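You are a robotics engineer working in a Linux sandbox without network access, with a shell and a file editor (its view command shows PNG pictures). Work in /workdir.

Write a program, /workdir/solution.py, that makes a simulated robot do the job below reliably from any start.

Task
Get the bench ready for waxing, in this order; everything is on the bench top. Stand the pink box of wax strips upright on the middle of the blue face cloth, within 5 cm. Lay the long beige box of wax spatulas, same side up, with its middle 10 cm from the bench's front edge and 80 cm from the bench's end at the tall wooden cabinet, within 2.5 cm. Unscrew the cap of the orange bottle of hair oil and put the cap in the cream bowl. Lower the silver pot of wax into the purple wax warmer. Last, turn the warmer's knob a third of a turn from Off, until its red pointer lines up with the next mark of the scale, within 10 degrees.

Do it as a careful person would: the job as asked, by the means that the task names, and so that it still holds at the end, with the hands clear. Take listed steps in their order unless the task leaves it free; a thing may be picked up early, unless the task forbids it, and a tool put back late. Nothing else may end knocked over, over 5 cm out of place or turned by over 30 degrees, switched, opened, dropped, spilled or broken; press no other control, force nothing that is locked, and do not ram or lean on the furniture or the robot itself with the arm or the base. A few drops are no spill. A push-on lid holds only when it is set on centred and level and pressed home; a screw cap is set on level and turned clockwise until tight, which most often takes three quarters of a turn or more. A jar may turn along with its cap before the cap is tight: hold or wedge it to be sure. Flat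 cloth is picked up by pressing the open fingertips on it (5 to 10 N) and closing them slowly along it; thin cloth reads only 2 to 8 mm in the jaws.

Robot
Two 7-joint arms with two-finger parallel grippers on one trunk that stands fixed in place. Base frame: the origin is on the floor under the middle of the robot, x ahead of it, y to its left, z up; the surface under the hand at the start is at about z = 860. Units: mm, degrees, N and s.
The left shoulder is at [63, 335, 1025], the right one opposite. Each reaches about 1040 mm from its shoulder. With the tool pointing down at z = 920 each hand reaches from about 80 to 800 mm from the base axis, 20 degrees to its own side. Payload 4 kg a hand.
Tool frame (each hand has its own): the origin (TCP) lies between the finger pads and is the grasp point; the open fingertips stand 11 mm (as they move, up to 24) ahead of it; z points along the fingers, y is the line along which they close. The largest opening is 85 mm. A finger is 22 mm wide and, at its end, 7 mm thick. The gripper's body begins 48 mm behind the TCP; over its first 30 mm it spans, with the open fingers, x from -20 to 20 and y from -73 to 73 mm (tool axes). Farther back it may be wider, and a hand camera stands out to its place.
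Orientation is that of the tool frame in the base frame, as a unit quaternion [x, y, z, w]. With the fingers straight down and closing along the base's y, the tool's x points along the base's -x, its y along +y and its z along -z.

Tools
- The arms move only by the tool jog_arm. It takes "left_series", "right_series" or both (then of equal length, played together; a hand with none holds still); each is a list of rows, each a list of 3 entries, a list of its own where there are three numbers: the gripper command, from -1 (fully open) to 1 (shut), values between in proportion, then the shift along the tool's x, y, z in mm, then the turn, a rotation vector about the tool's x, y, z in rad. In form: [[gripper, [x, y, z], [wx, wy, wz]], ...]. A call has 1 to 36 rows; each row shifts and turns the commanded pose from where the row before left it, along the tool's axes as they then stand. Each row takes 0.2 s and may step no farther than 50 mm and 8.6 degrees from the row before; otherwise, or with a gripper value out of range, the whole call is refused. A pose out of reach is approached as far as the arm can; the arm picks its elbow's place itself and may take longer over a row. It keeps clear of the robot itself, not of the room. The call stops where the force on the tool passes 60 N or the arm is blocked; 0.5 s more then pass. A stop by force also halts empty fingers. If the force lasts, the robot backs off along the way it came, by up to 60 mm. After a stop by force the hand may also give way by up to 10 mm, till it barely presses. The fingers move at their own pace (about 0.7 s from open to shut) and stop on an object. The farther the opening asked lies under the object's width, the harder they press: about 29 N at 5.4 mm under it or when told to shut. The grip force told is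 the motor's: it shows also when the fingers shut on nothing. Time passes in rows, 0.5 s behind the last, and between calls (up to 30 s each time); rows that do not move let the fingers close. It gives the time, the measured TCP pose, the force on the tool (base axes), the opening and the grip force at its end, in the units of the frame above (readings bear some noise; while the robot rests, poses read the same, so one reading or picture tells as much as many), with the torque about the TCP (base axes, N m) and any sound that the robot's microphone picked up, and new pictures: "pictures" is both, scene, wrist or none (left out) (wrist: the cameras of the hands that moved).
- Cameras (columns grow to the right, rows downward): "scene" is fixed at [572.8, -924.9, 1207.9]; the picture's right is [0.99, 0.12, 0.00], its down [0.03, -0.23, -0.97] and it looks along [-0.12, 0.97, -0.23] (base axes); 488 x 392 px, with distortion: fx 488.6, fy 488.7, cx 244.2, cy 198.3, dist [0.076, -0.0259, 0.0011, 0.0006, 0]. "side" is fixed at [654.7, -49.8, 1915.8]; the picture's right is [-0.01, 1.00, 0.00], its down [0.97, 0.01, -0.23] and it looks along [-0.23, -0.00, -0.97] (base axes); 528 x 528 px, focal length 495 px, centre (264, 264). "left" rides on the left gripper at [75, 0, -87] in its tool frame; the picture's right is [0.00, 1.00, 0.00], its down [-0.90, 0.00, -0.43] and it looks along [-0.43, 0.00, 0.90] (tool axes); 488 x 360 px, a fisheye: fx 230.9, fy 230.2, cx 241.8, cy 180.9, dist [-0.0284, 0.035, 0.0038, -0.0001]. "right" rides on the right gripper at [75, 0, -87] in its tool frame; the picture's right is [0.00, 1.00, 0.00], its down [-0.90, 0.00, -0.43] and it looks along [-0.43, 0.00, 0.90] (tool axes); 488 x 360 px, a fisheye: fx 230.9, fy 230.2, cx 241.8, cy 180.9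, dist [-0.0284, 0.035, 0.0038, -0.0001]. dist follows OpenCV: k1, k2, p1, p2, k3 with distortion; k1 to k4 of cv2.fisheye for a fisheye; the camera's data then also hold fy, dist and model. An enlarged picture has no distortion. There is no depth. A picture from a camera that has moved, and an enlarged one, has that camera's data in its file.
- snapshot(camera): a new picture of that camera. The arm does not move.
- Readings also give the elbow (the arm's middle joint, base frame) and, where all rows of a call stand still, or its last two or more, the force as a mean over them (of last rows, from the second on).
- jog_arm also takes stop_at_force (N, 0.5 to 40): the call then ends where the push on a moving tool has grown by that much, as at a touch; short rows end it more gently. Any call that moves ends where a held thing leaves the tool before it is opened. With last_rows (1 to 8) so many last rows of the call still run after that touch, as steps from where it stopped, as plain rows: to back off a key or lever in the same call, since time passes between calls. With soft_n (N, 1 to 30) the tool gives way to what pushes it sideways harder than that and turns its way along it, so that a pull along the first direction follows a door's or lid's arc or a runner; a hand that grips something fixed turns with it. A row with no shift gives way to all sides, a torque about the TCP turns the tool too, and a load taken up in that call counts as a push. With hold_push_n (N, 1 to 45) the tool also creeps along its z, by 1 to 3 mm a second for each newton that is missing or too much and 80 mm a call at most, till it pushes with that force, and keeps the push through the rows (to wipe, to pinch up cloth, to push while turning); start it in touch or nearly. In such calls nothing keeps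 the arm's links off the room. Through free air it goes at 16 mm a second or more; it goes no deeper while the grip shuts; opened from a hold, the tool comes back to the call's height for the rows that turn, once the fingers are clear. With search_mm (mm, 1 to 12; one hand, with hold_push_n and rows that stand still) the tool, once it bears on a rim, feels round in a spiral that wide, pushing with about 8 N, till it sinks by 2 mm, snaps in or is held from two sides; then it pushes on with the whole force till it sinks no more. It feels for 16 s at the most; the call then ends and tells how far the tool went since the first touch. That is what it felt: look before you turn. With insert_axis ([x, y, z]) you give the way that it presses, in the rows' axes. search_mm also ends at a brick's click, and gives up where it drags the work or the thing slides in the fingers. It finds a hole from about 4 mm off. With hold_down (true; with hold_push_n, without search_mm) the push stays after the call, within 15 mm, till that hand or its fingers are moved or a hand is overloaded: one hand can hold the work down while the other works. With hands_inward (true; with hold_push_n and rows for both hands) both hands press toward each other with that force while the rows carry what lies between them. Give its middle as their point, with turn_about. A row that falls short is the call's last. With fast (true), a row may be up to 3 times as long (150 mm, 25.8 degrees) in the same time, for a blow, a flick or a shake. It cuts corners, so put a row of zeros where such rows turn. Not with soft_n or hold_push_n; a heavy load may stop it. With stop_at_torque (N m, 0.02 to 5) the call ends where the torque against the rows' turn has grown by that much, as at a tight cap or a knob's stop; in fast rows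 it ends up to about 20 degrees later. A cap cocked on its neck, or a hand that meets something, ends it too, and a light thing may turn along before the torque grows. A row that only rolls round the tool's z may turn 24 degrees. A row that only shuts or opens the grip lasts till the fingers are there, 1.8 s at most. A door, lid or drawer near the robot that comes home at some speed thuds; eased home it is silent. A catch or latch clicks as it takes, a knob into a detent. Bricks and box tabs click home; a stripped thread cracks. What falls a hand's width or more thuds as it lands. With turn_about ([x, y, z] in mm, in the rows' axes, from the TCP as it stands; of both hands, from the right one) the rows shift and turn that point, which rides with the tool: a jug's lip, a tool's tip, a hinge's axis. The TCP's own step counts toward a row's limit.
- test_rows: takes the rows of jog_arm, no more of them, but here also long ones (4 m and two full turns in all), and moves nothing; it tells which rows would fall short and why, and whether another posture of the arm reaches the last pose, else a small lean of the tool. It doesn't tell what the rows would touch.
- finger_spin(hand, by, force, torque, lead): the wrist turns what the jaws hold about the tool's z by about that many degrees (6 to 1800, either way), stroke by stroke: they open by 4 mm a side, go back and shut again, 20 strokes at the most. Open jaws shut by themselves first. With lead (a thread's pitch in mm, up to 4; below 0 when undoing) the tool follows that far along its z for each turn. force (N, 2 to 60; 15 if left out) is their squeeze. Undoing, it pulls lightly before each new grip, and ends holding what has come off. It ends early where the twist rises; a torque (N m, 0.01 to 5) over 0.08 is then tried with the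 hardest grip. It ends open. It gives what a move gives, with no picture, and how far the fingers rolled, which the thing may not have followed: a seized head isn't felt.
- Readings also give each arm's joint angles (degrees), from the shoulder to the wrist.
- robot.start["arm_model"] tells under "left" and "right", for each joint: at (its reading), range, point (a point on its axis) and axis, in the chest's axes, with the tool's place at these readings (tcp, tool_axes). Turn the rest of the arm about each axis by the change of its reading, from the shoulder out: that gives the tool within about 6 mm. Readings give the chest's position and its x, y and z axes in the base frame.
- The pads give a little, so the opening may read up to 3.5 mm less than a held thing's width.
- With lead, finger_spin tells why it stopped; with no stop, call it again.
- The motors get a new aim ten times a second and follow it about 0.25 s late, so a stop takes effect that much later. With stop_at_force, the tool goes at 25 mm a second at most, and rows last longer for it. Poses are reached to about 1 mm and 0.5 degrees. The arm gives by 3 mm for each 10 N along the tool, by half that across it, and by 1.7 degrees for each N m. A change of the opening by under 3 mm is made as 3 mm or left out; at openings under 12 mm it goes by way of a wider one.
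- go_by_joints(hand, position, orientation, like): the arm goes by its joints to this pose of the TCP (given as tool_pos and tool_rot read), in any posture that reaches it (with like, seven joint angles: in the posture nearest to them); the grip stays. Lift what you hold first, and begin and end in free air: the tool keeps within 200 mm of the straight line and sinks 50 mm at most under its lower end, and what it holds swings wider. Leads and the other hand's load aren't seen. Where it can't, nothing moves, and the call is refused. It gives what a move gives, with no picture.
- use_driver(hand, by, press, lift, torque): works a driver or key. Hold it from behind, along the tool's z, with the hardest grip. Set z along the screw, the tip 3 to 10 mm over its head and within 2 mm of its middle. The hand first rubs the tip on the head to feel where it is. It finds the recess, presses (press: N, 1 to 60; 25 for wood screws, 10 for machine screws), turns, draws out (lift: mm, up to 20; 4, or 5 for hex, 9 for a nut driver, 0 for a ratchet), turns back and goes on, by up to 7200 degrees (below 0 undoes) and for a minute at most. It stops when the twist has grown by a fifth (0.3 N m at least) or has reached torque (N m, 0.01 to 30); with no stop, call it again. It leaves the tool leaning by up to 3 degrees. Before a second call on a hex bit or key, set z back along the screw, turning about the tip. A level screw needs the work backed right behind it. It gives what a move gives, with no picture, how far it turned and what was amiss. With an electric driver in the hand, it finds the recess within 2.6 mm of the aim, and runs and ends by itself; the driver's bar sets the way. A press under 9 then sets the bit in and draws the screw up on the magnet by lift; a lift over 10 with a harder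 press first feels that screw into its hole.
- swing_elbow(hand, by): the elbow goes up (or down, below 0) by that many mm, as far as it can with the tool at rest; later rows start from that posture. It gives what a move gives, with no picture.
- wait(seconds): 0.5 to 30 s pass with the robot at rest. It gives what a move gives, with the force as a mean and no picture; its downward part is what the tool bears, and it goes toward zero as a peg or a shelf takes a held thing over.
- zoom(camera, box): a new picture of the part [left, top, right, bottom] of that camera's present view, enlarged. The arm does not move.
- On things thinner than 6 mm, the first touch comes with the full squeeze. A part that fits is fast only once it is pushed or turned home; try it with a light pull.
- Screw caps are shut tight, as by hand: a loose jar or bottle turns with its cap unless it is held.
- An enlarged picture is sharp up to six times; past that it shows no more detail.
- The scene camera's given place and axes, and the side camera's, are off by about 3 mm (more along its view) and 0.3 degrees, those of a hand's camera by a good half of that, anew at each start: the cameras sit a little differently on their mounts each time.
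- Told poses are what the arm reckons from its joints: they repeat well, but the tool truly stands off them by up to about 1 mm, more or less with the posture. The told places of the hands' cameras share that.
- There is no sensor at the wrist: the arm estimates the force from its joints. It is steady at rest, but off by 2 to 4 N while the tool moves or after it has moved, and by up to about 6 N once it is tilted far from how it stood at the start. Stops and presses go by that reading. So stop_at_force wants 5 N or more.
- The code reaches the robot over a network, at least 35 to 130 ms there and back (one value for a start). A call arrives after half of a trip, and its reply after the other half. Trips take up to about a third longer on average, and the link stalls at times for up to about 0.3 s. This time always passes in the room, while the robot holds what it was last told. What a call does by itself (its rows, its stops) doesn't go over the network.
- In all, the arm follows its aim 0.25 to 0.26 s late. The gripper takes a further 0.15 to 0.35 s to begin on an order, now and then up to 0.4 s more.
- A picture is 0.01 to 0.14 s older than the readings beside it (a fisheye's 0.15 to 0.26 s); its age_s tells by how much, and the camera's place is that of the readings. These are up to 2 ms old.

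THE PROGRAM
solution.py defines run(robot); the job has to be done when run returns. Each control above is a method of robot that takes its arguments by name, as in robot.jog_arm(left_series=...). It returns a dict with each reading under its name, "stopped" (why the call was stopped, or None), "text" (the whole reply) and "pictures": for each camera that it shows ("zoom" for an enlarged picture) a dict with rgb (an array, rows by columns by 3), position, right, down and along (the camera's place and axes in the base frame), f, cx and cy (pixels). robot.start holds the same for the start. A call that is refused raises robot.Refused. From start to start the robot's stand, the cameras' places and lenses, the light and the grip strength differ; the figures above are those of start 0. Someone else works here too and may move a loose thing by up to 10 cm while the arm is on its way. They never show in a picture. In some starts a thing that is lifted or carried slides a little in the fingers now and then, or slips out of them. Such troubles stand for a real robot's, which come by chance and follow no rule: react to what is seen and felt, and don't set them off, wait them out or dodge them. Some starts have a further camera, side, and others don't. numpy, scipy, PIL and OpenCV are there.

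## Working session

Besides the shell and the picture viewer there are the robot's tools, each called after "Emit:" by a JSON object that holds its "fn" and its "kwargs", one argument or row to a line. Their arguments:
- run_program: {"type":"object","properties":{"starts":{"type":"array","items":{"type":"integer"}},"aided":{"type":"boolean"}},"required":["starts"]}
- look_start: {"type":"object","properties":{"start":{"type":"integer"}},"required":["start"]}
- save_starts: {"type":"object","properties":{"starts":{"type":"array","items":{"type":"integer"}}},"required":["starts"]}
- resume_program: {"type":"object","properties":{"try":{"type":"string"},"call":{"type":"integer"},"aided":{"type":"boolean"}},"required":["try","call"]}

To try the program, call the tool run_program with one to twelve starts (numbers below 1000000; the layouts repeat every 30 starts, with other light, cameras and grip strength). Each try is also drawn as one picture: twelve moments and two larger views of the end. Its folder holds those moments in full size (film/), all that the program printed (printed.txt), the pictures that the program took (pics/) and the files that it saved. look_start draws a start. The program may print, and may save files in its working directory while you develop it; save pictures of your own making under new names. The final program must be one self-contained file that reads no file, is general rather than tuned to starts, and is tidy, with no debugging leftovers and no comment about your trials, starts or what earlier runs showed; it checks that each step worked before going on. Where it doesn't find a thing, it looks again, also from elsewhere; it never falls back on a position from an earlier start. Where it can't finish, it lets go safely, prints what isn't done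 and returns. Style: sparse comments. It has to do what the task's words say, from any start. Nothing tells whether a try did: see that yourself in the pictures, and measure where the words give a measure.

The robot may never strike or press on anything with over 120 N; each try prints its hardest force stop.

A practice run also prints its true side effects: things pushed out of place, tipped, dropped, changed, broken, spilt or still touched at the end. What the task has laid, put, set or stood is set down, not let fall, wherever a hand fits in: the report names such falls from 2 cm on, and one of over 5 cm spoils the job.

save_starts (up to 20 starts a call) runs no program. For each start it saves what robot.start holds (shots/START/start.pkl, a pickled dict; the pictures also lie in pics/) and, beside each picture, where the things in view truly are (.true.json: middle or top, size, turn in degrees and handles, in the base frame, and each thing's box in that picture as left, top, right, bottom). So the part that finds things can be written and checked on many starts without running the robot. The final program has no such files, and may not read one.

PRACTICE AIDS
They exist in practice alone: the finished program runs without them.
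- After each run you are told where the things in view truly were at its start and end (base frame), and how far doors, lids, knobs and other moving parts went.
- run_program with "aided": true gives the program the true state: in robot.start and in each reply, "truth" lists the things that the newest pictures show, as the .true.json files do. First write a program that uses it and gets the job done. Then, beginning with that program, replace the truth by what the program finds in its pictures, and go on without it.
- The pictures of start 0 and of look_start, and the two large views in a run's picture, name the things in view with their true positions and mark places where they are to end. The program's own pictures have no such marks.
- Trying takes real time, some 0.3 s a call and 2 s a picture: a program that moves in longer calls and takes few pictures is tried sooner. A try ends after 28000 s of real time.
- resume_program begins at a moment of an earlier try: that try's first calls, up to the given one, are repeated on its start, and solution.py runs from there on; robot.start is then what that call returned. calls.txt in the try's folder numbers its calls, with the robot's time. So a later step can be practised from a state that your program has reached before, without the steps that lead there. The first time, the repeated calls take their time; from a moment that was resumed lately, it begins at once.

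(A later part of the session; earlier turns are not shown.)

Emit:
{"fn": "run_program", "kwargs": {
  "starts": [5,8,9],
  "aided": true
}}

```text
start 5: the program ran to its end; ended at 285 s after 157 calls; force stops 0; side effects: none; picture: runs/008_start5/film.png
truly, at the start (base frame, mm): wax strips box middle [440.0, 70.0, 935.0], turned -90.0 degrees; face cloth middle [461.0, 349.0, 863.0], its own corners [[306.0, 508.0, 863.0], [303.0, 205.0, 863.0], [607.0, 197.0, 863.0], [609.0, 499.0, 866.0]], 100% lying open; wax spatulas box middle [480.0, -120.0, 885.0], turned -90.0 degrees; grooming bench front top [445.0, -470.0, 860.0], turned -90.0 degrees; hair oil bottle middle [580.0, -320.0, 940.0], turned -90.0 degrees; wax pot middle [632.0, 0.0, 889.0], turned -90.0 degrees; wax warmer top [900.0, -40.0, 920.0], turned -90.0 degrees; wax warmer dial middle [806.0, -40.0, 895.0], turned to 0.0 degrees (shut 0.0, open 240.0); hair oil bottle cap middle [580.0, -320.0, 1015.0], turned -90.0 degrees; hair piece middle [672.0, 187.0, 863.0], its own corners [[635.0, 308.0, 863.0], [641.0, 67.0, 863.0], [701.0, 66.0, 864.0], [696.0, 307.0, 863.0]], 100% lying open; eye serum bottle cap middle [650.0, 350.0, 945.0], turned -90.0 degrees
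truly, at the end (base frame, mm): wax strips box middle [460.0, 349.0, 940.0], turned -90.0 degrees; face cloth middle [461.0, 349.0, 863.0], its own corners [[306.0, 508.0, 863.0], [303.0, 205.0, 863.0], [607.0, 197.0, 863.0], [609.0, 499.0, 866.0]], 100% lying open; wax spatulas box middle [419.0, -306.0, 885.0], turned -90.0 degrees; grooming bench front top [445.0, -470.0, 860.0], turned -90.0 degrees; hair oil bottle middle [579.0, -321.0, 940.0], turned -90.0 degrees; wax pot middle [882.0, -44.0, 949.0], turned -82.0 degrees; wax warmer top [900.0, -40.0, 920.0], turned -90.0 degrees; wax warmer dial middle [806.0, -40.0, 895.0], turned to 119.4 degrees (shut 0.0, open 240.0); lather bowl middle [550.0, -450.0, 883.0], turned -90.0 degrees; eye serum bottle cap middle [650.0, 350.0, 945.0], turned -90.0 degrees; hair oil bottle cap middle [550.0, -451.0, 874.0], turned 78.0 degrees
truly, parts that move: wax warmer dial turns from 0 (shut) to 240 (open) degrees: 0 at the start, 0 to 119.4 on the way, 119.4 at the end; beauty fridge door turns from 0 (shut) to 110 (open) degrees: 0 at the start, 0 to 0 on the way, 0 at the end; face roller stone turns from 0 (shut) to 360 (open) degrees: 7.1 at the start, 7 to 7.1 on the way, 7 at the end; beauty fridge switch turns from -8 (shut) to 8 (open) degrees: -8 at the start, -8 to -8 on the way, -8 at the end; roller set switch turns from -8 (shut) to 8 (open) degrees: -8 at the start, -8 to -8 on the way, -8 at the end; make-up mirror head turns from 0 (shut) to 180 (open) degrees: 12 at the start, 12 to 12 on the way, 12 at the end; roller set lid turns from 0 (shut) to 85 (open) degrees: -0 at the start, -0 to -0 on the way, -0 at the end; make-up mirror light button slides from 0 (shut) to 3 (open) mm: -0 at the start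, -0 to -0 on the way, -0 at the end
Trying again: the wax warmer is not where it was
Trying again: the pot did not seat
The bench is ready.

start 8: the program ran to its end; ended at 259 s after 144 calls; force stops 0; side effects: none; picture: runs/008_start8/film.png
truly, at the start (base frame, mm): wax strips box middle [340.0, 70.0, 935.0], turned -90.0 degrees; face cloth middle [361.0, 349.0, 863.0], its own corners [[206.0, 508.0, 863.0], [203.0, 205.0, 863.0], [507.0, 197.0, 863.0], [509.0, 499.0, 866.0]], 100% lying open; wax spatulas box middle [380.0, -120.0, 885.0], turned -90.0 degrees; grooming bench front top [345.0, -470.0, 860.0], turned -90.0 degrees; hair oil bottle middle [480.0, -320.0, 940.0], turned -90.0 degrees; wax pot middle [532.0, 0.0, 889.0], turned -90.0 degrees; wax warmer top [800.0, -40.0, 920.0], turned -90.0 degrees; wax warmer dial middle [706.0, -40.0, 895.0], turned to 0.0 degrees (shut 0.0, open 240.0); hair oil bottle cap middle [480.0, -320.0, 1015.0], turned -90.0 degrees; lather bowl middle [450.0, -450.0, 883.0], turned -90.0 degrees; hair piece middle [572.0, 187.0, 863.0], its own corners [[535.0, 308.0, 863.0], [541.0, 67.0, 863.0], [601.0, 66.0, 864.0], [596.0, 307.0, 863.0]], 100% lying open; eye serum bottle cap middle [550.0, 350.0, 945.0], turned -90.0 degrees; eye serum bottle middle [550.0, 350.0, 905.0], turned -90.0 degrees; beauty fridge door middle [662.0, 374.0, 1031.0], turned to 0.0 degrees (shut 0.0, open 110.0); heated hair roller middle [600.0, -500.0, 891.0], turned -90.0 degrees; steam nozzle middle [788.0, 140.0, 1079.0], turned to -0.0 degrees (shut 0.0, open 40.0)
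truly, at the end (base frame, mm): wax strips box middle [358.0, 349.0, 940.0], turned -90.0 degrees; face cloth middle [361.0, 349.0, 863.0], its own corners [[206.0, 508.0, 863.0], [203.0, 205.0, 863.0], [507.0, 197.0, 863.0], [509.0, 499.0, 866.0]], 100% lying open; wax spatulas box middle [319.0, -302.0, 885.0], turned -90.0 degrees; grooming bench front top [345.0, -470.0, 860.0], turned -90.0 degrees; hair oil bottle middle [480.0, -320.0, 940.0], turned -90.0 degrees; wax pot middle [783.0, -41.0, 949.0], turned -84.0 degrees; wax warmer top [800.0, -38.0, 920.0], turned -91.0 degrees; wax warmer dial middle [707.0, -37.0, 895.0], turned to 119.8 degrees (shut 0.0, open 240.0); eye serum bottle cap middle [550.0, 350.0, 945.0], turned -90.0 degrees; lather bowl middle [450.0, -450.0, 883.0], turned -90.0 degrees; hair oil bottle cap middle [452.0, -451.0, 874.0], turned 77.0 degrees; eye serum bottle middle [550.0, 350.0, 905.0], turned -90.0 degrees; beauty fridge door middle [662.0, 374.0, 1031.0], turned to 0.0 degrees (shut 0.0, open 110.0); jade face roller middle [527.0, 431.0, 870.0], turned -10.0 degrees; hair piece middle [572.0, 187.0, 863.0], its own corners [[535.0, 308.0, 863.0], [541.0, 67.0, 863.0], [601.0, 66.0, 864.0], [596.0, 307.0, 863.0]], 100% lying open
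truly, parts that move: wax warmer dial turns from 0 (shut) to 240 (open) degrees: 0 at the start, 0 to 119.8 on the way, 119.8 at the end; beauty fridge door turns from 0 (shut) to 110 (open) degrees: 0 at the start, 0 to 0 on the way, 0 at the end; steam nozzle turns from 0 (shut) to 40 (open) degrees: -0 at the start, -0 to -0 on the way, -0 at the end; face roller stone turns from 0 (shut) to 360 (open) degrees: 7.1 at the start, 7.1 to 7.1 on the way, 7.1 at the end; left top bench drawer slides from 0 (shut) to 360 (open) mm: 0 at the start, 0 to 0 on the way, 0 at the end; beauty fridge switch turns from -8 (shut) to 8 (open) degrees: -8 at the start, -8 to -8 on the way, -8 at the end; roller set lid turns from 0 (shut) to 85 (open) degrees: -0 at the start, -0 to -0 on the way, -0 at the end; roller set switch turns from -8 (shut) to 8 (open) degrees: -8 at the start, -8 to -8 on the way, -8 at the end
Trying again: the box of wax spatulas has moved
The bench is ready.

start 9: the program ran to its end; ended at 242 s after 151 calls; force stops 0; side effects: none; picture: runs/008_start9/film.png
truly, at the start (base frame, mm): wax strips box middle [440.0, 70.0, 935.0], turned -90.0 degrees; face cloth middle [461.0, 349.0, 863.0], its own corners [[306.0, 508.0, 863.0], [303.0, 205.0, 863.0], [607.0, 197.0, 863.0], [609.0, 499.0, 866.0]], 100% lying open; wax spatulas box middle [480.0, -120.0, 885.0], turned -90.0 degrees; grooming bench front top [445.0, -470.0, 860.0], turned -90.0 degrees; hair oil bottle middle [580.0, -320.0, 940.0], turned -90.0 degrees; wax pot middle [632.0, 0.0, 889.0], turned -90.0 degrees; wax warmer top [900.0, -40.0, 920.0], turned -90.0 degrees; wax warmer dial middle [806.0, -40.0, 895.0], turned to 0.0 degrees (shut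 0.0, open 240.0); hair oil bottle cap middle [580.0, -320.0, 1015.0], turned -90.0 degrees; lather bowl middle [550.0, -450.0, 883.0], turned -90.0 degrees
truly, at the end (base frame, mm): wax strips box middle [461.0, 349.0, 940.0], turned -90.0 degrees; face cloth middle [461.0, 349.0, 863.0], its own corners [[306.0, 508.0, 863.0], [303.0, 205.0, 863.0], [607.0, 197.0, 863.0], [609.0, 499.0, 866.0]], 100% lying open; wax spatulas box middle [420.0, -303.0, 885.0], turned -90.0 degrees; grooming bench front top [445.0, -470.0, 860.0], turned -90.0 degrees; hair oil bottle middle [580.0, -320.0, 940.0], turned -90.0 degrees; wax pot middle [632.0, 0.0, 889.0], turned -90.0 degrees; wax warmer top [900.0, -40.0, 920.0], turned -90.0 degrees; wax warmer dial middle [806.0, -40.0, 895.0], turned to 0.0 degrees (shut 0.0, open 240.0); eye serum bottle cap middle [650.0, 350.0, 945.0], turned -90.0 degrees
truly, parts that move: wax warmer dial turns from 0 (shut) to 240 (open) degrees: 0 at the start, 0 to 0 on the way, 0 at the end; beauty fridge door turns from 0 (shut) to 110 (open) degrees: 0 at the start, 0 to 0 on the way, 0 at the end; face roller stone turns from 0 (shut) to 360 (open) degrees: 7.1 at the start, 7 to 7.1 on the way, 7 at the end; left top bench drawer slides from 0 (shut) to 360 (open) mm: 0 at the start, 0 to 0 on the way, 0 at the end; beauty fridge switch turns from -8 (shut) to 8 (open) degrees: -8 at the start, -8 to -8 on the way, -8 at the end; roller set switch turns from -8 (shut) to 8 (open) degrees: -8 at the start, -8 to -8 on the way, -8 at the end; middle top bench drawer slides from 0 (shut) to 360 (open) mm: 0 at the start, 0 to 0 on the way, 0 at the end; steam nozzle turns from 0 (shut) to 40 (open) degrees: -0 at the start, -0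 to -0 on the way, -0 at the end
Trying again: the box of wax spatulas has moved
Trying again: the wax warmer is not where it was
Trying again: the right arm fell short
Trying again: the right arm fell short
Trying again: the right arm fell short
Trying again: the right arm fell short
Trying again: the right arm fell short
Stopped, because the right arm fell short. Not done: lower the pot into the warmer; turn the warmer's knob
```

```bash
cd /workdir; ls runs; grep -n -B14 -A8 "not where it was" runs/008_start9/log.txt | cut -c1-230; echo ......; grep -B8 -A3 "spatulas has moved" runs/008_start9/log.txt runs/008_start8/log.txt -h| cut -c1-230
```

```text
003_start0
004_start0
005_start1
006_start1
007_start2
007_start3
007_start4
007_start5
007_start6
007_start7
008_start5
008_start8
008_start9
124-160 grip<cap_into_bowl<attempt r [ 550.4 -452.1  893.1] F [-0.9 -0.1  3.6] w 35.6 0.1 J [-158  -61  -95   86  -61   88  -40]
125-161 cap_into_bowl<attempt<open_bottle r [ 550.4 -451.7  953.3] F [-0.4 -0.7 -0.2] w 35.6 0.0 J [-158  -57  -92   81  -57   94  -43]
126-163 see_bowl<attempt<open_bottle r [ 551.4 -451.9 1064.7] F [-1.1 -0.1  0. ] w 84.8 0.1 J [-161  -50  -89   66  -52  106  -50]
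127-163   look v026 r see_bowl<attempt<open_bottle
128-163     find bowl [ 551.2 -452.1  906.     0.     0.     0. ] score 0.67 ERR [ 1.2 -2.1] z 883.0 yaw -90.0 tilt 0
129-165 grip<attempt<open_bottle l [ 580.5 -318.2  921.8] F [-1.6  2.8 -2.2] w 85.1 0.0 J [ 31  62 -15  53 -48  41 -94]
130-167 attempt<open_bottle l [ 580.2 -228.2  985.6] F [-1.   2.5 -3.1] w 85.1 0.0 J [ 22  51 -18  66 -49  44 -90]
131-169 lookout<attempt<open_bottle l [ 579.3 -228.9 1129.3] F [-2.3  1.8 -3.7] w 85.1 0.0 J [  26   44  -11   50  -43   60 -108]
132-173 lookout<attempt<open_bottle l [ 299.5  301.  1196.6] F [ 0.7 -2.6 -1.2] w 85.1 0.1 J [ 19 -32   0 108  10  74 -19]
133-174 see_from<attempt<lower_pot r [ 551.7 -452.1 1130.7] F [ 0.  -0.1  0.8] w 84.8 0.1 J [-166  -44  -93   53  -49  113  -56]
134-180 see_from<attempt<lower_pot r [ 816.8 -297.8 1128.4] F [-1.3  0.9  0.6] w 84.8 0.1 J [-156  -43 -116   68  -78   59   59]
135-181 see_from<attempt<lower_pot r [ 816.8 -297.  1067.3] F [-0.8  2.5  2.3] w 84.8 0.0 J [-155  -45 -120   75  -84   53   68]
136-181   look v027 r see_from<attempt<lower_pot
137-181     NOTFOUND wax warmer [ 886.4 -166.6  962.   -19.1    0.     0. ] score 0.25 ERR [ -13.6 -126.6] z 920.0 yaw -90.0 tilt None
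138:181 PRINT Trying again: the wax warmer is not where it was
139-182 grip<let_go<lower_pot r [ 816.9 -297.3 1067.8] F [-1.   2.4  2.2] w 84.8 0.0 J [-155  -45 -120   75  -84   53   68]
140-184 let_go<lower_pot r [ 773.  -309.2 1105.6] F [-0.1  2.1 -0.9] w 84.8 0.0 J [-152  -38 -116   80  -80   55   68]
141-184 let_go<lower_pot r [ 772.6 -309.6 1130.5] F [-0.3  3.7 -0.6] w 84.8 0.1 J [-152  -38 -114   77  -78   58   65]
142-185 lookout<search<place_of l [ 300.2  299.8 1199.7] F [-0.2  0.1 -0.8] w 85.1 0.0 J [ 18 -32   0 107  10  74 -19]
143-189 lookout<search<place_of r [ 300.  -301.1 1199. ] F [ 0.5  0.7 -0.1] w 84.8 0.1 J [-81 -43 -15 107 -41  99  57]
144-190 lookout<search<place_of r [ 299.7 -299.9 1200.1] F [0.2 0.9 1.1] w 84.8 0.0 J [-81 -43 -15 106 -40  99  56]
145-190   look v028 r search<place_of<see_from
146-190     NOTFOUND wax warmer [267.6  93.9 962.  -24.1   0.    0. ] score 0.00 ERR [-632.4  133.9] z 920.0 yaw -90.0 tilt None
......
58 see_from<see_carton<attempt r [ 480.8 -120.8 1030.7] F [-0.2 -0.5  2.2] w 85.1 0.0 J [-124  -31 -126   79  -25   83   88]
58   look v009 r see_from<see_carton<attempt
58     find box of wax spatulas [ 481.7 -120.4  910.    90.1    0.     0. ] score 0.71 ERR [ 1.7 -0.4] z 885.0 yaw -90.0 tilt 0
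60    TRUTH wax spatulas box [480.0, -120.0, 885.0] -> [484.0, -60.0, 885.0] -91.0 0
60 move_carton<attempt<lay_spatulas r [ 481.6 -120.5  937.5] F [-0.2 -0.7  2.8] w 85.1 0.1 J [-125  -35 -129   90  -29   68   92]
60    TRUTH wax spatulas box [484.0, -60.0, 885.0] -> [485.0, -56.0, 885.0] -91.0 0
60   look v010 r move_carton<attempt<lay_spatulas
60     judge box of wax spatulas [ 484.7 -128.8  910.    89.6    0.     0. ] score 0.17 ERR [ -0.3 -72.8] z 885.0 yaw -91.0 tilt 0
60 PRINT Trying again: the box of wax spatulas has moved
60    TRUTH wax spatulas box [485.0, -56.0, 885.0] -> [486.0, -37.0, 885.0] -91.0 0
60 grip<let_go<lay_spatulas r [ 481.5 -120.6  938.3] F [-0.5 -0.6  2.9] w 85.1 0.1 J [-125  -35 -129   90  -29   68   92]
62 let_go<lay_spatulas r [ 481.2 -120.9  998.8] F [-1.3 -1.4  0. ] w 85.1 0.0 J [-124  -32 -126   84  -26   77   89]
--
57 see_from<see_carton<attempt r [ 380.5 -120.3 1129.8] F [ 1.  -2.1 -1.5] w 85.3 0.0 J [45  9 15 81 -2 90 60]
58 see_from<see_carton<attempt r [ 378.6 -120.3 1030.1] F [ 0.1 -1.3 -0.6] w 85.3 0.1 J [47 11 17 97 -4 72 62]
58   look v009 r see_from<see_carton<attempt
58     find box of wax spatulas [ 380.4 -118.8  910.    90.3    0.     0. ] score 0.72 ERR [0.4 1.2] z 885.0 yaw -90.0 tilt 0
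60    TRUTH wax spatulas box [380.0, -120.0, 885.0] -> [455.0, -98.0, 885.0] -92.0 0
60 move_carton<attempt<lay_spatulas r [ 381.3 -119.3  937.9] F [ 1.8 -0.1  1.6] w 85.3 0.0 J [ 46  18  16 108  -5  56  63]
60   look v010 r move_carton<attempt<lay_spatulas
60     judge box of wax spatulas [ 390.  -117.9  910.    87.5    0.     0. ] score 0.02 ERR [-65.  -19.9] z 885.0 yaw -92.0 tilt 0
60 PRINT Trying again: the box of wax spatulas has moved
61 grip<let_go<lay_spatulas r [ 381.5 -119.1  938.3] F [1.9 0.  1.4] w 85.3 0.0 J [ 46  17  16 108  -5  56  63]
63 let_go<lay_spatulas r [ 380.4 -118.5  999.1] F [ 0.1 -0.2 -1. ] w 85.3 0.0 J [ 46  13  15 101  -3  66  61]
64 let_go<lay_spatulas r [ 380.5 -118.7 1129.7] F [-0.4 -1.  -1.9] w 85.3 0.0 J [45  9 14 81 -2 90 59]
```

```bash
cd /workdir; sed -n '/not where it was/,$p' runs/008_start9/log.txt | cut -c1-260 | sed -n 9,40p; echo .....; sed -n '/not where it was/,$p' runs/008_start5/log.txt | cut -c1-230 | sed -n 1,75p
```

```text
190     NOTFOUND wax warmer [267.6  93.9 962.  -24.1   0.    0. ] score 0.00 ERR [-632.4  133.9] z 920.0 yaw -90.0 tilt None
192 lookout<search<place_of r [ 300.  -300.  1200.2] F [-0.3  1.2  1.7] w 84.8 0.1 J [-82 -43 -15 106 -40  99  56]
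192 lookout<search<place_of l [ 299.7  299.5 1200.1] F [ 0.6 -1.2  0. ] w 85.1 0.0 J [ 18 -32  -1 107  10  74 -19]
192   look v029 l search<place_of<see_from
192     NOTFOUND wax warmer [ 841.9 -157.1  962.    59.9    0.     0. ] score 0.29 ERR [ -58.1 -117.1] z 920.0 yaw -90.0 tilt None
194 lookout<search<place_of l [ 300.3  300.2 1200. ] F [-0.6 -1.2  0.1] w 85.1 0.1 J [ 18 -32   0 107  10  74 -19]
196 lookout<search<place_of r [ 300.3 -145.1 1199.1] F [-2.7 -0.4  0. ] w 84.8 0.1 J [-86 -61 -16  99 -53 118  41]
196 PRINT Trying again: the right arm fell short
196 grip<let_go<lower_pot r [ 300.3 -145.5 1199.2] F [-2.6 -0.3 -0.1] w 84.8 0.0 J [-86 -61 -16  99 -53 118  41]
197 let_go<lower_pot r [ 300.4 -145.5 1199.3] F [-2.7 -0.2  0. ] w 84.8 0.0 J [-86 -61 -16  99 -53 118  41]
198 lookout<search<place_of l [ 300.2  300.  1200.4] F [-1.1 -0.5  0.6] w 85.1 0.1 J [ 18 -32  -1 107  10  75 -19]
200 lookout<search<place_of r [ 300.2 -300.7 1200.1] F [-1.5  1.6  1.9] w 84.8 0.1 J [-84 -44 -15 107 -42 101  59]
201 lookout<search<place_of r [ 300.3 -299.6 1200.2] F [-1.7  1.3  2. ] w 84.8 0.1 J [-84 -44 -15 107 -42 101  58]
201   look v030 r search<place_of<see_from
201     NOTFOUND wax warmer [745.2 -79.4 962.   10.    0.    0. ] score 0.07 ERR [-154.8  -39.4] z 920.0 yaw -90.0 tilt None
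202 lookout<search<place_of r [ 300.4 -300.  1200.3] F [-2.1  2.   1.8] w 84.8 0.0 J [-84 -44 -15 107 -42 101  58]
203 lookout<search<place_of l [ 299.5  299.5 1199.9] F [ 0.5 -0.4 -0.7] w 85.1 0.1 J [ 18 -32  -1 107  10  74 -19]
203   look v031 l search<place_of<see_from
203     NOTFOUND wax warmer [ 842.7 -150.7  962.    65.5    0.     0. ] score 0.32 ERR [ -57.3 -110.7] z 920.0 yaw -90.0 tilt None
205 lookout<search<place_of l [ 300.5  300.5 1200.2] F [ 0.2 -0.8 -0.4] w 85.1 0.0 J [ 18 -32   0 107  10  74 -19]
206 lookout<search<place_of r [ 300.3 -146.3 1199.4] F [-0.5 -1.5  0.8] w 84.8 0.0 J [-86 -61 -17  99 -53 117  41]
206 PRINT Trying again: the right arm fell short
207 grip<let_go<lower_pot r [ 300.2 -146.3 1199.4] F [-0.4 -1.6  0.6] w 84.8 0.1 J [-86 -60 -17 100 -53 117  41]
208 let_go<lower_pot r [ 300.3 -146.4 1199.5] F [-0.4 -1.5  0.6] w 84.8 0.0 J [-86 -60 -17 100 -53 117  41]
209 lookout<search<place_of l [ 299.7  299.6 1199.2] F [ 0.6 -1.4 -0.1] w 85.1 0.1 J [ 18 -32  -1 107  10  74 -19]
210 lookout<search<place_of r [ 299.3 -299.9 1199.6] F [-1.2  2.7  0.6] w 84.8 0.0 J [-84 -44 -15 106 -41 101  58]
211 lookout<search<place_of r [ 299.6 -300.4 1200.8] F [-1.6  1.3 -0.3] w 84.8 0.1 J [-84 -44 -15 106 -41 101  58]
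211   look v032 r search<place_of<see_from
211     NOTFOUND wax warmer [ 240.2 -224.8  962.     0.     0.     0. ] score 0.00 ERR [-659.8 -184.8] z 920.0 yaw -90.0 tilt None
213 lookout<search<place_of r [ 300.5 -299.6 1200.2] F [-1.1  1.3  0.3] w 84.8 0.1 J [-84 -44 -15 107 -42 101  58]
214 lookout<search<place_of l [ 299.9  299.4 1199.7] F [-0.7 -0.4 -0.9] w 85.1 0.0 J [ 18 -32  -1 107  10  75 -20]
214   look v033 l search<place_of<see_from
.....
172 PRINT Trying again: the wax warmer is not where it was
173 grip<let_go<lower_pot r [ 815.9 -300.2 1067.5] F [0.4 1.9 1. ] w 84.7 0.0 J [  0  34   6  77 -42  27  49]
175 let_go<lower_pot r [ 771.5 -312.  1106.3] F [ 0.6 -0.1  0.6] w 84.7 0.0 J [ -2  26   6  82 -40  29  49]
176 let_go<lower_pot r [ 771.7 -312.4 1129.1] F [ 0.6 -1.5  1.2] w 84.7 0.1 J [  0  25   8  79 -38  33  45]
177 lookout<search<place_of l [ 299.8  299.5 1199.3] F [1.3 0.1 1.3] w 85.1 0.1 J [ 14 -32  -2 107   7  74 -15]
180 lookout<search<place_of r [ 300.4 -299.2 1200.2] F [ 0.3 -0.4 -0.1] w 84.7 0.0 J [  6 -32  -4 107   4  73 -10]
181 lookout<search<place_of r [ 300.7 -299.  1200.2] F [ 0.2 -0.4  0. ] w 84.7 0.0 J [  6 -32  -4 107   4  74 -10]
181   look v025 r search<place_of<see_from
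181     NOTFOUND wax warmer [740.3 -86.5 962.    4.1   0.    0. ] score 0.06 ERR [-159.7  -46.5] z 920.0 yaw -90.0 tilt None
183 lookout<search<place_of r [ 299.6 -300.1 1200.3] F [1.3 0.2 1.9] w 84.7 0.1 J [  6 -32  -4 107   4  74 -10]
184 lookout<search<place_of l [ 299.9  299.8 1200.1] F [-0.2 -0.6  0.5] w 85.1 0.1 J [ 13 -32  -2 107   7  74 -16]
184   look v026 l search<place_of<see_from
184     NOTFOUND wax warmer [ 814.2 -172.6  962.    -4.     0.     0. ] score 0.23 ERR [ -85.8 -132.6] z 920.0 yaw -90.0 tilt None
185 lookout<search<place_of l [ 299.7  299.8 1200.1] F [-0.2 -0.5  0.4] w 85.1 0.0 J [ 13 -32  -2 107   7  74 -16]
187 lookout<search<place_of r [ 301.3 -100.9 1199.8] F [-1.5 -2.   1.4] w 84.7 0.0 J [ -8 -20 -51  94   6  75 -44]
187   look v027 r search<place_of<see_from
187     NOTFOUND wax warmer [ 484.2 -688.   962.    33.8    0.     0. ] score 0.07 ERR [-415.8 -648. ] z 920.0 yaw -90.0 tilt None
189 lookout<search<place_of r [ 299.1 -299.4 1200.3] F [ 1.4 -0.7  1.4] w 84.7 0.1 J [  8 -32  -3 107   4  74 -11]
191 lookout<search<place_of l [ 300.8   99.9 1200.1] F [1.  0.1 1.6] w 85.1 0.1 J [ -1 -17 -49  94  12  76 -50]
191   look v028 l search<place_of<see_from
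191     NOTFOUND wax warmer [ 818.2 -269.7  962.   -10.6    0.     0. ] score 0.19 ERR [ -81.8 -229.7] z 920.0 yaw -90.0 tilt None
194 lookout<search<place_of l [ 301.4  300.5 1199.7] F [-0.8  0.1  0.2] w 85.1 0.0 J [ 13 -32  -1 107   6  74 -14]
195 lookout<search<place_of r [ 450.4 -180.  1199.4] F [2.2 0.6 1.7] w 84.7 0.1 J [  4  -6 -26  92  14  66 -32]
195   look v029 r search<place_of<see_from
195     find wax warmer [900.7 -41.7 962.    0.4   0.    0. ] score 0.73 ERR [ 0.7 -1.7] z 920.0 yaw -90.0 tilt None
198 lookout<search<place_of r [ 299.1 -300.4 1200.7] F [-1.7 -0.8 -0.6] w 84.7 0.1 J [  6 -32  -4 107   3  74 -10]
202 see_from<attempt<lower_pot r [ 867.   -50.3 1129.1] F [ 1.1 -0.5  1.5] w 84.7 0.1 J [ 16  47 -14  40  22  45 -15]
203 see_from<attempt<lower_pot r [ 867.5  -51.1 1065.7] F [0.3 1.7 1.3] w 84.7 0.0 J [ 16  47 -12  52  22  32 -18]
203   look v030 r see_from<attempt<lower_pot
203     find wax warmer [898.4 -41.1 962.    0.4   0.    0. ] score 0.85 ERR [-1.6 -1.1] z 911.0 yaw -90.0 tilt 0
203   look v031 r attempt<lower_pot
203     judge wax pot [892.1 -42.4 987.9   0.    6.6  -2.7] score 0.00 ERR [243.1 -42.4] z 889.0 yaw -90.0 tilt 0
204 see_from<take_pot<attempt r [ 866.7  -50.  1130.9] F [-0.2 -0.8  0.5] w 84.7 0.0 J [ 16  47 -14  41  21  44 -14]
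206 see_from<take_pot<attempt r [ 617.    -2.5 1128.7] F [0.9 1.7 0.2] w 84.7 0.1 J [ 36  22  -4  78  28  48 -43]
208 see_from<take_pot<attempt r [ 616.    -0.8 1047.3] F [1.9 0.3 1.8] w 84.7 0.1 J [ 38  25  -1  88  32  36 -51]
208   look v032 r see_from<take_pot<attempt
208     find wax pot [648.7  -0.6 918.    0.    0.    0. ] score 0.88 ERR [-0.3 -0.6] z 889.0 yaw -90.0 tilt 0
208   look v033 r take_pot<attempt<lower_pot
208     handle 180.0 
210 take_pot<attempt<lower_pot r [647.1 -47.5 965.2] F [2.1 1.7 0.1] w 26.0 0.0 J [ 63  35  43 107  58  -4 -85]
210   look v034 r take_pot<attempt<lower_pot
210     judge wax pot [648.3  -0.8 918.    0.    0.    0. ] score 0.85 ERR [-0.7 -0.8] z 889.0 yaw -90.0 tilt 0
212 take_pot<attempt<lower_pot r [646.5 -48.  952.2] F [-1.2  0.9 -0.1] w 26.0 0.0 J [ 66  38  47 108  55  -7 -85]
213 take_pot<attempt<lower_pot r [646.4 -48.6 927.2] F [0.4 0.3 0.8] w 26.0 0.0 J [ 68  43  52 109  55 -13 -88]
213   look v035 r take_pot<attempt<lower_pot
213     judge wax pot [647.2  -0.9 918.    0.    0.    0. ] score 0.82 ERR [-1.8 -0.9] z 889.0 yaw -90.0 tilt 0
215    TRUTH wax pot [632.0, 0.0, 889.0] -> [629.0, -2.0, 889.0] -87.0 0
215 grip<take_pot<attempt r [646.3 -48.2 927.4] F [-1.4  2.4  0.8] w 6.4 33.4 J [ 68  43  52 109  55 -13 -88]
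216    TRUTH wax pot [629.0, -2.0, 889.0] -> [629.0, -3.0, 903.0] -87.0 1
216 attempt<lower_pot r [646.4 -48.7 942.1] F [ 0.7  0.9 -1.9] w 6.4 33.5 J [ 66  39  48 108  58  -9 -89]
216   look v036 r pot_in_hand<attempt<lower_pot
216     judge wax pot [645.9  -2.7 931.1   0.   -0.1   0.3] score 0.86 ERR [-0.  -0.5] z 903.0 yaw -87.0 tilt 0
218    TRUTH wax pot [629.0, -3.0, 903.0] -> [629.0, -2.0, 1013.0] -87.0 1
218 attempt<lower_pot r [ 646.4  -48.1 1052.8] F [-0.5  1.7 -2.9] w 6.4 33.7 J [ 40  22   8  99  51  20 -67]
223    TRUTH wax pot [629.0, -2.0, 1013.0] -> [882.0, -41.0, 1016.0] -81.0 1
223 carry<attempt<lower_pot r [ 903.2  -85.  1055.4] F [-0.3 -1.1 -2.1] w 6.4 33.8 J [  9  54 -24  44  31  37 -16]
223   look v037 r pot_in_hand<attempt<lower_pot
223     judge wax pot [ 898.3  -37.8 1042.6    0.     0.8   -1.5] score 0.84 ERR [0.5 0.6] z 1015.0 yaw -81.0 tilt 1
224    TRUTH wax pot [881.0, -41.0, 1015.0] -> [882.0, -44.0, 1000.0] -82.0 1
224 carry<attempt<lower_pot r [ 902.6  -89.4 1038.6] F [ 0.2  0.6 -1.7] w 6.4 33.2 J [  8  53 -23  48  32  32 -18]
227    TRUTH wax pot [882.0, -44.0, 1000.0] -> [882.0, -44.0, 950.0] -82.0 1
227 carry<attempt<lower_pot r [902.6 -89.3 988.1] F [-0.3  0.2  2.9] w 6.4 33.5 J [  8  55 -21  54  35  24 -23]
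227 PRINT Trying again: the pot did not seat
229 let_go<lower_pot r [902.4 -89.1 987.8] F [0.2 2.4 1.7] w 6.4 33.6 J [  8  55 -20  55  34  23 -24] stopped in row 4 (right hand): the force on the tool changed by as much as was asked; the commanded pose now lies on the row's l
230 grip<let_go<lower_pot r [902.4 -89.2 987.7] F [-1.2  1.3  0.8] w 20.0 0.1 J [  8  55 -20  55  34  23 -24]
232 let_go<lower_pot r [ 857.4 -102.2 1024.5] F [ 0.7 -0.3  1.1] w 20.0 0.1 J [  7  46 -19  65  34  22 -26]
234 let_go<lower_pot r [ 857.9 -101.6 1129.5] F [-0.1  0.4  0.8] w 84.7 0.0 J [  5  43 -26  52  29  38 -17]
235 see_from<attempt<lower_pot r [ 864.2  -50.3 1130.7] F [ 1.2 -1.1  1.3] w 84.7 0.0 J [ 13  48 -23  42  31  45 -19]
237 see_from<attempt<lower_pot r [ 864.3  -50.2 1067. ] F [1.1 0.8 4.3] w 84.7 0.1 J [ 13  48 -20  52  35  35 -26]
237   look v038 r see_from<attempt<lower_pot
237     find wax warmer [898.8 -40.8 962.    0.    0.    0. ] score 0.77 ERR [-1.2 -0.8] z 911.0 yaw -90.0 tilt 0
237   look v039 r attempt<lower_pot
237     judge wax pot [898.8 -41.9 977.8   0.    2.3   1.7] score 0.86 ERR [-0.  -0.3] z 949.0 yaw -82.0 tilt 0
238 see_from<attempt<turn_knob r [ 865.4  -50.3 1066.8] F [1.5 1.4 1.2] w 84.7 0.1 J [ 12  48 -21  52  34  34 -24]
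238   look v040 r see_from<attempt<turn_knob
```

```bash
cd /workdir && ls && wc -l src/* && cat src/a_base.py src/b_view.py src/c_shapes.py
```

```text
__pycache__
dev
mk.sh
pics
runs
shots
solution.py
src
start0
   62 src/a_base.py
   65 src/b_view.py
  132 src/c_shapes.py
  362 src/d_things.py
  140 src/e_hand.py
  469 src/f_job.py
   78 src/z_hook.py
 1308 total
"""Gets the bench ready for waxing. Everything is found with the two hand cameras."""
import cv2
import numpy as np
from scipy.spatial import ConvexHull
from scipy.spatial.transform import Rotation

BENCH = 860.0
CLEAR = 270.0     # height over the bench at which a hand passes over the loose things
OPEN = 85.0
POT_SEAT = 118.0  # height of the pot's rim over the bench once it stands in the warmer
KNOB_GOAL = 120.0
LEFT, RIGHT = "left", "right"
SIDE = {LEFT: 1, RIGHT: -1}
UP = np.array([0.0, 0.0, 1.0])


class Trouble(Exception):
    """An attempt cannot go on."""


class Lost(Trouble):
    """A search from all sides found nothing."""


# ---------------------------------------------------------------- geometry

def spin(axis, degrees):
    return Rotation.from_rotvec(np.asarray(axis, float) * np.radians(degrees)).as_matrix()


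def toward(degrees):
    return np.array([np.cos(np.radians(degrees)), np.sin(np.radians(degrees)), 0.0])


def bearing(v):
    return np.degrees(np.arctan2(v[1], v[0]))


def wrap(angle, middle=0.0, period=360.0):
    return (angle - middle + period / 2) % period - period / 2 + middle


def above(p, height):
    return np.array([p[0], p[1], BENCH + height])


def apart(p, q):
    return float(np.hypot(p[0] - q[0], p[1] - q[1]))


def orient(roll, heading=0.0, tilt=0.0):
    """Fingers down with the camera toward `roll`, then tilted toward `heading`."""
    return spin(toward(heading - 90), tilt) @ spin(UP, roll) @ np.diag([1.0, -1.0, -1.0])


def swing_and_roll(rot):
    z = rot[:, 2]
    axis = np.array([z[1], -z[0], 0.0])
    swing = axis / (np.linalg.norm(axis) + 1e-12) * np.arccos(np.clip(-z[2], -1, 1))
    return swing, bearing(Rotation.from_rotvec(-swing).apply(rot[:, 0]))


# ---------------------------------------------------------------- pictures

class View:
    """A hand camera's picture as log brightness and two log colour ratios, relative to the bench."""

    def __init__(self, picture, tool=None, opening=85.0, shift=None, bench_tint=None):
        self.eye = np.array(picture["position"], float) + (0 if shift is None else tool[1] @ shift)
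        u, _, v = np.linalg.svd(np.array([picture["right"], picture["down"], picture["along"]], float))
        self.axes = u @ v
        self.focal = np.array([picture["f"], picture.get("fy", picture["f"])])
        self.centre = np.array([picture["cx"], picture["cy"]]) - 0.5
        self.lens = np.array(picture["dist"], float) if picture.get("model") == "fisheye" else None
        rgb = cv2.GaussianBlur(np.asarray(picture["rgb"], np.float32), (0, 0), 0.7)
        self.size = np.array(rgb.shape[1::-1])
        log = np.log(rgb + 8)
        look = np.dstack([log[..., 1], log[..., 0] - log[..., 1], log[..., 2] - log[..., 1]])
        free = np.ones(rgb.shape[:2], bool) if tool is None else self._free_of_fingers(tool, opening)
        level = np.percentile(look[free, 0], 70)
        if bench_tint is None:
            bench_tint = np.median(look[free & (look[..., 0] > level - 0.15) & (rgb.max(2) < 250)], axis=0)[1:]
        self.bench_tint = bench_tint
        self.look = np.dstack([look - np.r_[level, bench_tint], rgb.max(2) / 255, free]).astype(np.float32)

    def _free_of_fingers(self, tool, opening):
        free = np.ones(self.size[::-1], np.uint8)
        half = opening / 2
        tip = 25 - 13 * (opening / 85) ** 2.5
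        parts = []
        for s in (-1, 1):
            parts.append([(x, s * y, z) for x in (-12, 12) for y, z in
                          ((half, tip), (half + 9, tip), (half + 16, tip - 30), (half, tip - 42))])
            parts.append([(x, s * y, z) for x in (-14, 19) for y, z in
                          ((half + 3, tip - 43), (half + 20, tip - 42), (half + 33, tip - 66), (62, -72), (6, -72))])
        parts.append([(x, y, z) for x in (-20, 33) for y in (-40, 40) for z in (-66, -75)])
        for part in parts:
            corners = tool[0] + np.array(part, float) @ tool[1].T
            mix = np.linspace(0, 1, 5)[:, None, None, None]
            points = self.project((mix * corners[:, None] + (1 - mix) * corners).reshape(-1, 3))
            cv2.fillConvexPoly(free, cv2.convexHull(np.clip(points, -3000, 3000).astype(np.int32)), 0)
        if self.lens is not None:
            rows, columns = np.indices(free.shape)
            free[np.hypot(columns - self.size[0] / 2, rows - self.size[1] / 2) > 0.505 * self.size[0]] = 0
        return free > 0

    def project(self, points):
        q = (np.asarray(points, float) - self.eye) @ self.axes.T
        if self.lens is None:
            return q[..., :2] / np.maximum(q[..., 2:], 1.0) * self.focal + self.centre
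        r = np.hypot(q[..., 0], q[..., 1]) + 1e-9
        angle = np.minimum(np.arctan2(r, q[..., 2]), 1.6)
        bent = angle * np.polyval(np.r_[self.lens[::-1], 1], angle ** 2)
        return q[..., :2] * (bent / r)[..., None] * self.focal + self.centre

    def pixels(self, uv):
        """The three channels and the exposure at these pixels, and whether each is in sight."""
        flat = uv.reshape(-1, 2).astype(np.float32)
        padded = np.resize(flat, (len(flat) // 1000 + 1, 1000, 2))
        values = cv2.remap(self.look, padded, None, cv2.INTER_LINEAR).reshape(-1, 5)[:len(flat)]
        values = values.reshape(*uv.shape[:-1], 5)
        return values[..., :4], values[..., 4] > 0.99

    def at(self, points):
        return self.pixels(self.project(points))


# ---------------------------------------------------------------- shapes
# A pose is (x, y, z, yaw, pitch, roll) of the middle of a thing's top. An outline is a list of
# (short pieces of edge, tint): the tint says how the picture changes on crossing the edge from
# its right to its left, seen from the camera; ANY takes every kind of change.

ANY, DARK = (0, 0, 0), (-1, 0, 0)
ORANGE, YELLOW, PURPLE, BLUE = (0, 1, -1), (0, 0.5, -1.5), (0, 1, 2), (0, -3, 1.5)


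def pose_at(p, height, yaw=0.0):
    return np.r_[above(p, height), yaw, 0.0, 0.0]


def turn_of(pose):
    return Rotation.from_euler("ZYX", pose[3:], degrees=True).as_matrix()


def placed(points, pose):
    return np.asarray(points, float) @ turn_of(pose).T + pose[:3]


def line(p, q, piece=16.0):
    p, q = np.array(p, float), np.array(q, float)
    count = max(1, round(np.linalg.norm(q - p) / piece))
    return p + ((np.arange(count * 6) + 0.5) / (count * 6)).reshape(count, 6, 1) * (q - p)


def ring(radius, z, count=20):
    angle = (np.arange(count * 6) + 0.5).reshape(count, 6) * np.pi / (3 * count)
    return np.stack([radius * np.cos(angle), radius * np.sin(angle), np.full(angle.shape, float(z))], -1)


def silhouette(profile, eye, count=20):
    """The outline of a convex turned shape, given as (radius, z) pairs."""
    points = np.concatenate([ring(r, z, 10).reshape(-1, 3) for r, z in profile])
    ahead = points.mean(0) - eye
    right = np.cross(ahead, [0.01, 0.02, 1])
    right /= np.linalg.norm(right)
    up = np.cross(right, ahead) / np.linalg.norm(ahead)
    depth = np.maximum((points - eye) @ ahead / (ahead @ ahead), 0.1)
    flat = np.stack([(points - eye) @ right, (points - eye) @ up], -1) / depth[:, None]
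    hull = ConvexHull(flat).vertices
    hull = np.r_[hull, hull[0]]
    length = np.r_[0, np.cumsum(np.linalg.norm(np.diff(flat[hull], axis=0), axis=1))]
    steps = np.linspace(0, length[-1], count * 6, endpoint=False)
    return np.stack([np.interp(steps, length, points[hull, k]) for k in range(3)], -1).reshape(count, 6, 3)


def inside(pieces, radius, eye):
    """Those pieces below an opening at z = 0 that show through it."""
    middle = pieces.mean(1)
    crossing = middle + (eye - middle) * (middle[:, 2:] / (middle[:, 2:] - max(eye[2], 1.0)))
    return pieces[np.linalg.norm(crossing[:, :2], axis=1) < radius - 1.5]


def block(low, high, eye, piece=16.0):
    """The edges of a block that the camera sees."""
    ends = np.array([low, high], float)
    shows = np.array([eye < ends[0], eye > ends[1]])
    pieces = []
    for k, m, n in ((0, 1, 2), (1, 2, 0), (2, 0, 1)):
        for i, j in np.ndindex(2, 2):
            if shows[i, m] or shows[j, n]:
                edge = ends.copy()
                edge[:, m], edge[:, n] = ends[i, m], ends[j, n]
                pieces.append(line(*edge, piece))
    return np.concatenate(pieces)


def loop(corners, piece=16.0):
    return np.concatenate([line(p, q, piece) for p, q in zip(corners, corners[1:] + corners[:1])])


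def fit(views, outline, pose, span, rounds=(1.0, 0.35, 0.12)):
    """Moves the pose within `span` until the outline lies on edges.

    Gives the pose and the mean strength, 0 to 1, of the edges in sight."""
    pose, span = np.array(pose, float), np.array(span, float)
    free = np.flatnonzero(span)
    dice = np.random.default_rng(0)
    strength = 0.0
    for shrink in rounds:
        tables, slopes, total = [], [], 0
        for view in views:
            parts = outline((view.eye - pose[:3]) @ turn_of(pose))
            points = np.concatenate([p for p, _ in parts])
            tints = np.concatenate([np.tile(t, (len(p), 1)) for p, t in parts]).astype(np.float32)
            uv = view.project(placed(points, pose))
            along = np.gradient(uv, axis=1)
            normal = along[..., ::-1] * [1, -1] / (np.linalg.norm(along, axis=-1, keepdims=True) + 1e-9)
            slope = np.stack([((view.project(placed(points, pose + 0.1 * shrink * span * np.eye(6)[i])) - uv)
                               * normal).sum(-1).mean(-1) * 10 for i in free], -1)
            scale = max(1.0, np.median(np.linalg.norm(slope, axis=1)) / 8)
            shifts = np.arange(-104, 105) * 0.25 * scale
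            values, seen = view.pixels(uv[:, :, None] + normal[:, :, None] * shifts[:, None])
            seen = (seen[:, :, 8:] & seen[:, :, :-8]).mean(1) > 0.9
            change = (values[:, :, 8:, :3] - values[:, :, :-8, :3]).mean(1)
            edge = np.where(tints.any(1)[:, None], np.maximum((change * tints[:, None]).sum(-1), 0),
                            np.linalg.norm(change * np.float32([1, 3, 3]), axis=-1))
            table = np.where(seen, edge / (edge + 0.08), 0.3)
            keep = seen[:, 100]
            tables.append(table[keep])
            slopes.append(slope[keep] / (0.25 * scale))
            total += len(points)
        table, slope = np.concatenate(tables), np.concatenate(slopes)
        if len(table) < max(6, 0.2 * total / len(views)):
            return pose, 0.0
        best = np.zeros(len(free))
        for width, count in ((1.0, 1500 * len(free)), (0.25, 1000), (0.07, 500)):
            tries = np.vstack([best, best + width * dice.uniform(-1, 1, (count, len(free)))])
            where = np.clip(np.rint(tries @ slope.T).astype(int) + 100, 0, 200)
            scores = table[np.arange(len(table)), where].mean(1)
            winner = (scores - 0.004 * shrink * np.abs(tries).sum(1)).argmax()
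            best, strength = tries[winner], scores[winner]
        pose[free] += best * shrink * span[free]
    return pose, float(strength)


def finger_outline(eye):
    corners = np.array([(11, 49.5, -26), (11, 42.5, -26), (11, 49.5, 9.6), (11, 42.5, 9.6), (-11, 42.5, 9.6),
                        (-11, 42.5, -26)])
    return [(line(corners[i] * (1, s, 1), corners[j] * (1, s, 1), 4.0), ANY)
            for s in (-1, 1) for i, j in ((0, 1), (0, 2), (2, 3), (3, 4), (4, 5))]


def camera_shift(picture, tool):
    """How far a hand camera stands off its told place, in tool axes, from the fully open fingers."""
    told = np.r_[tool[0], Rotation.from_matrix(tool[1]).as_euler("ZYX", degrees=True)]
    seen, strength = fit([View(picture)], finger_outline, told, [6, 6, 7, 0, 0, 0])
    return (told - seen)[:3] @ tool[1] if strength > 0.7 else np.zeros(3)
```

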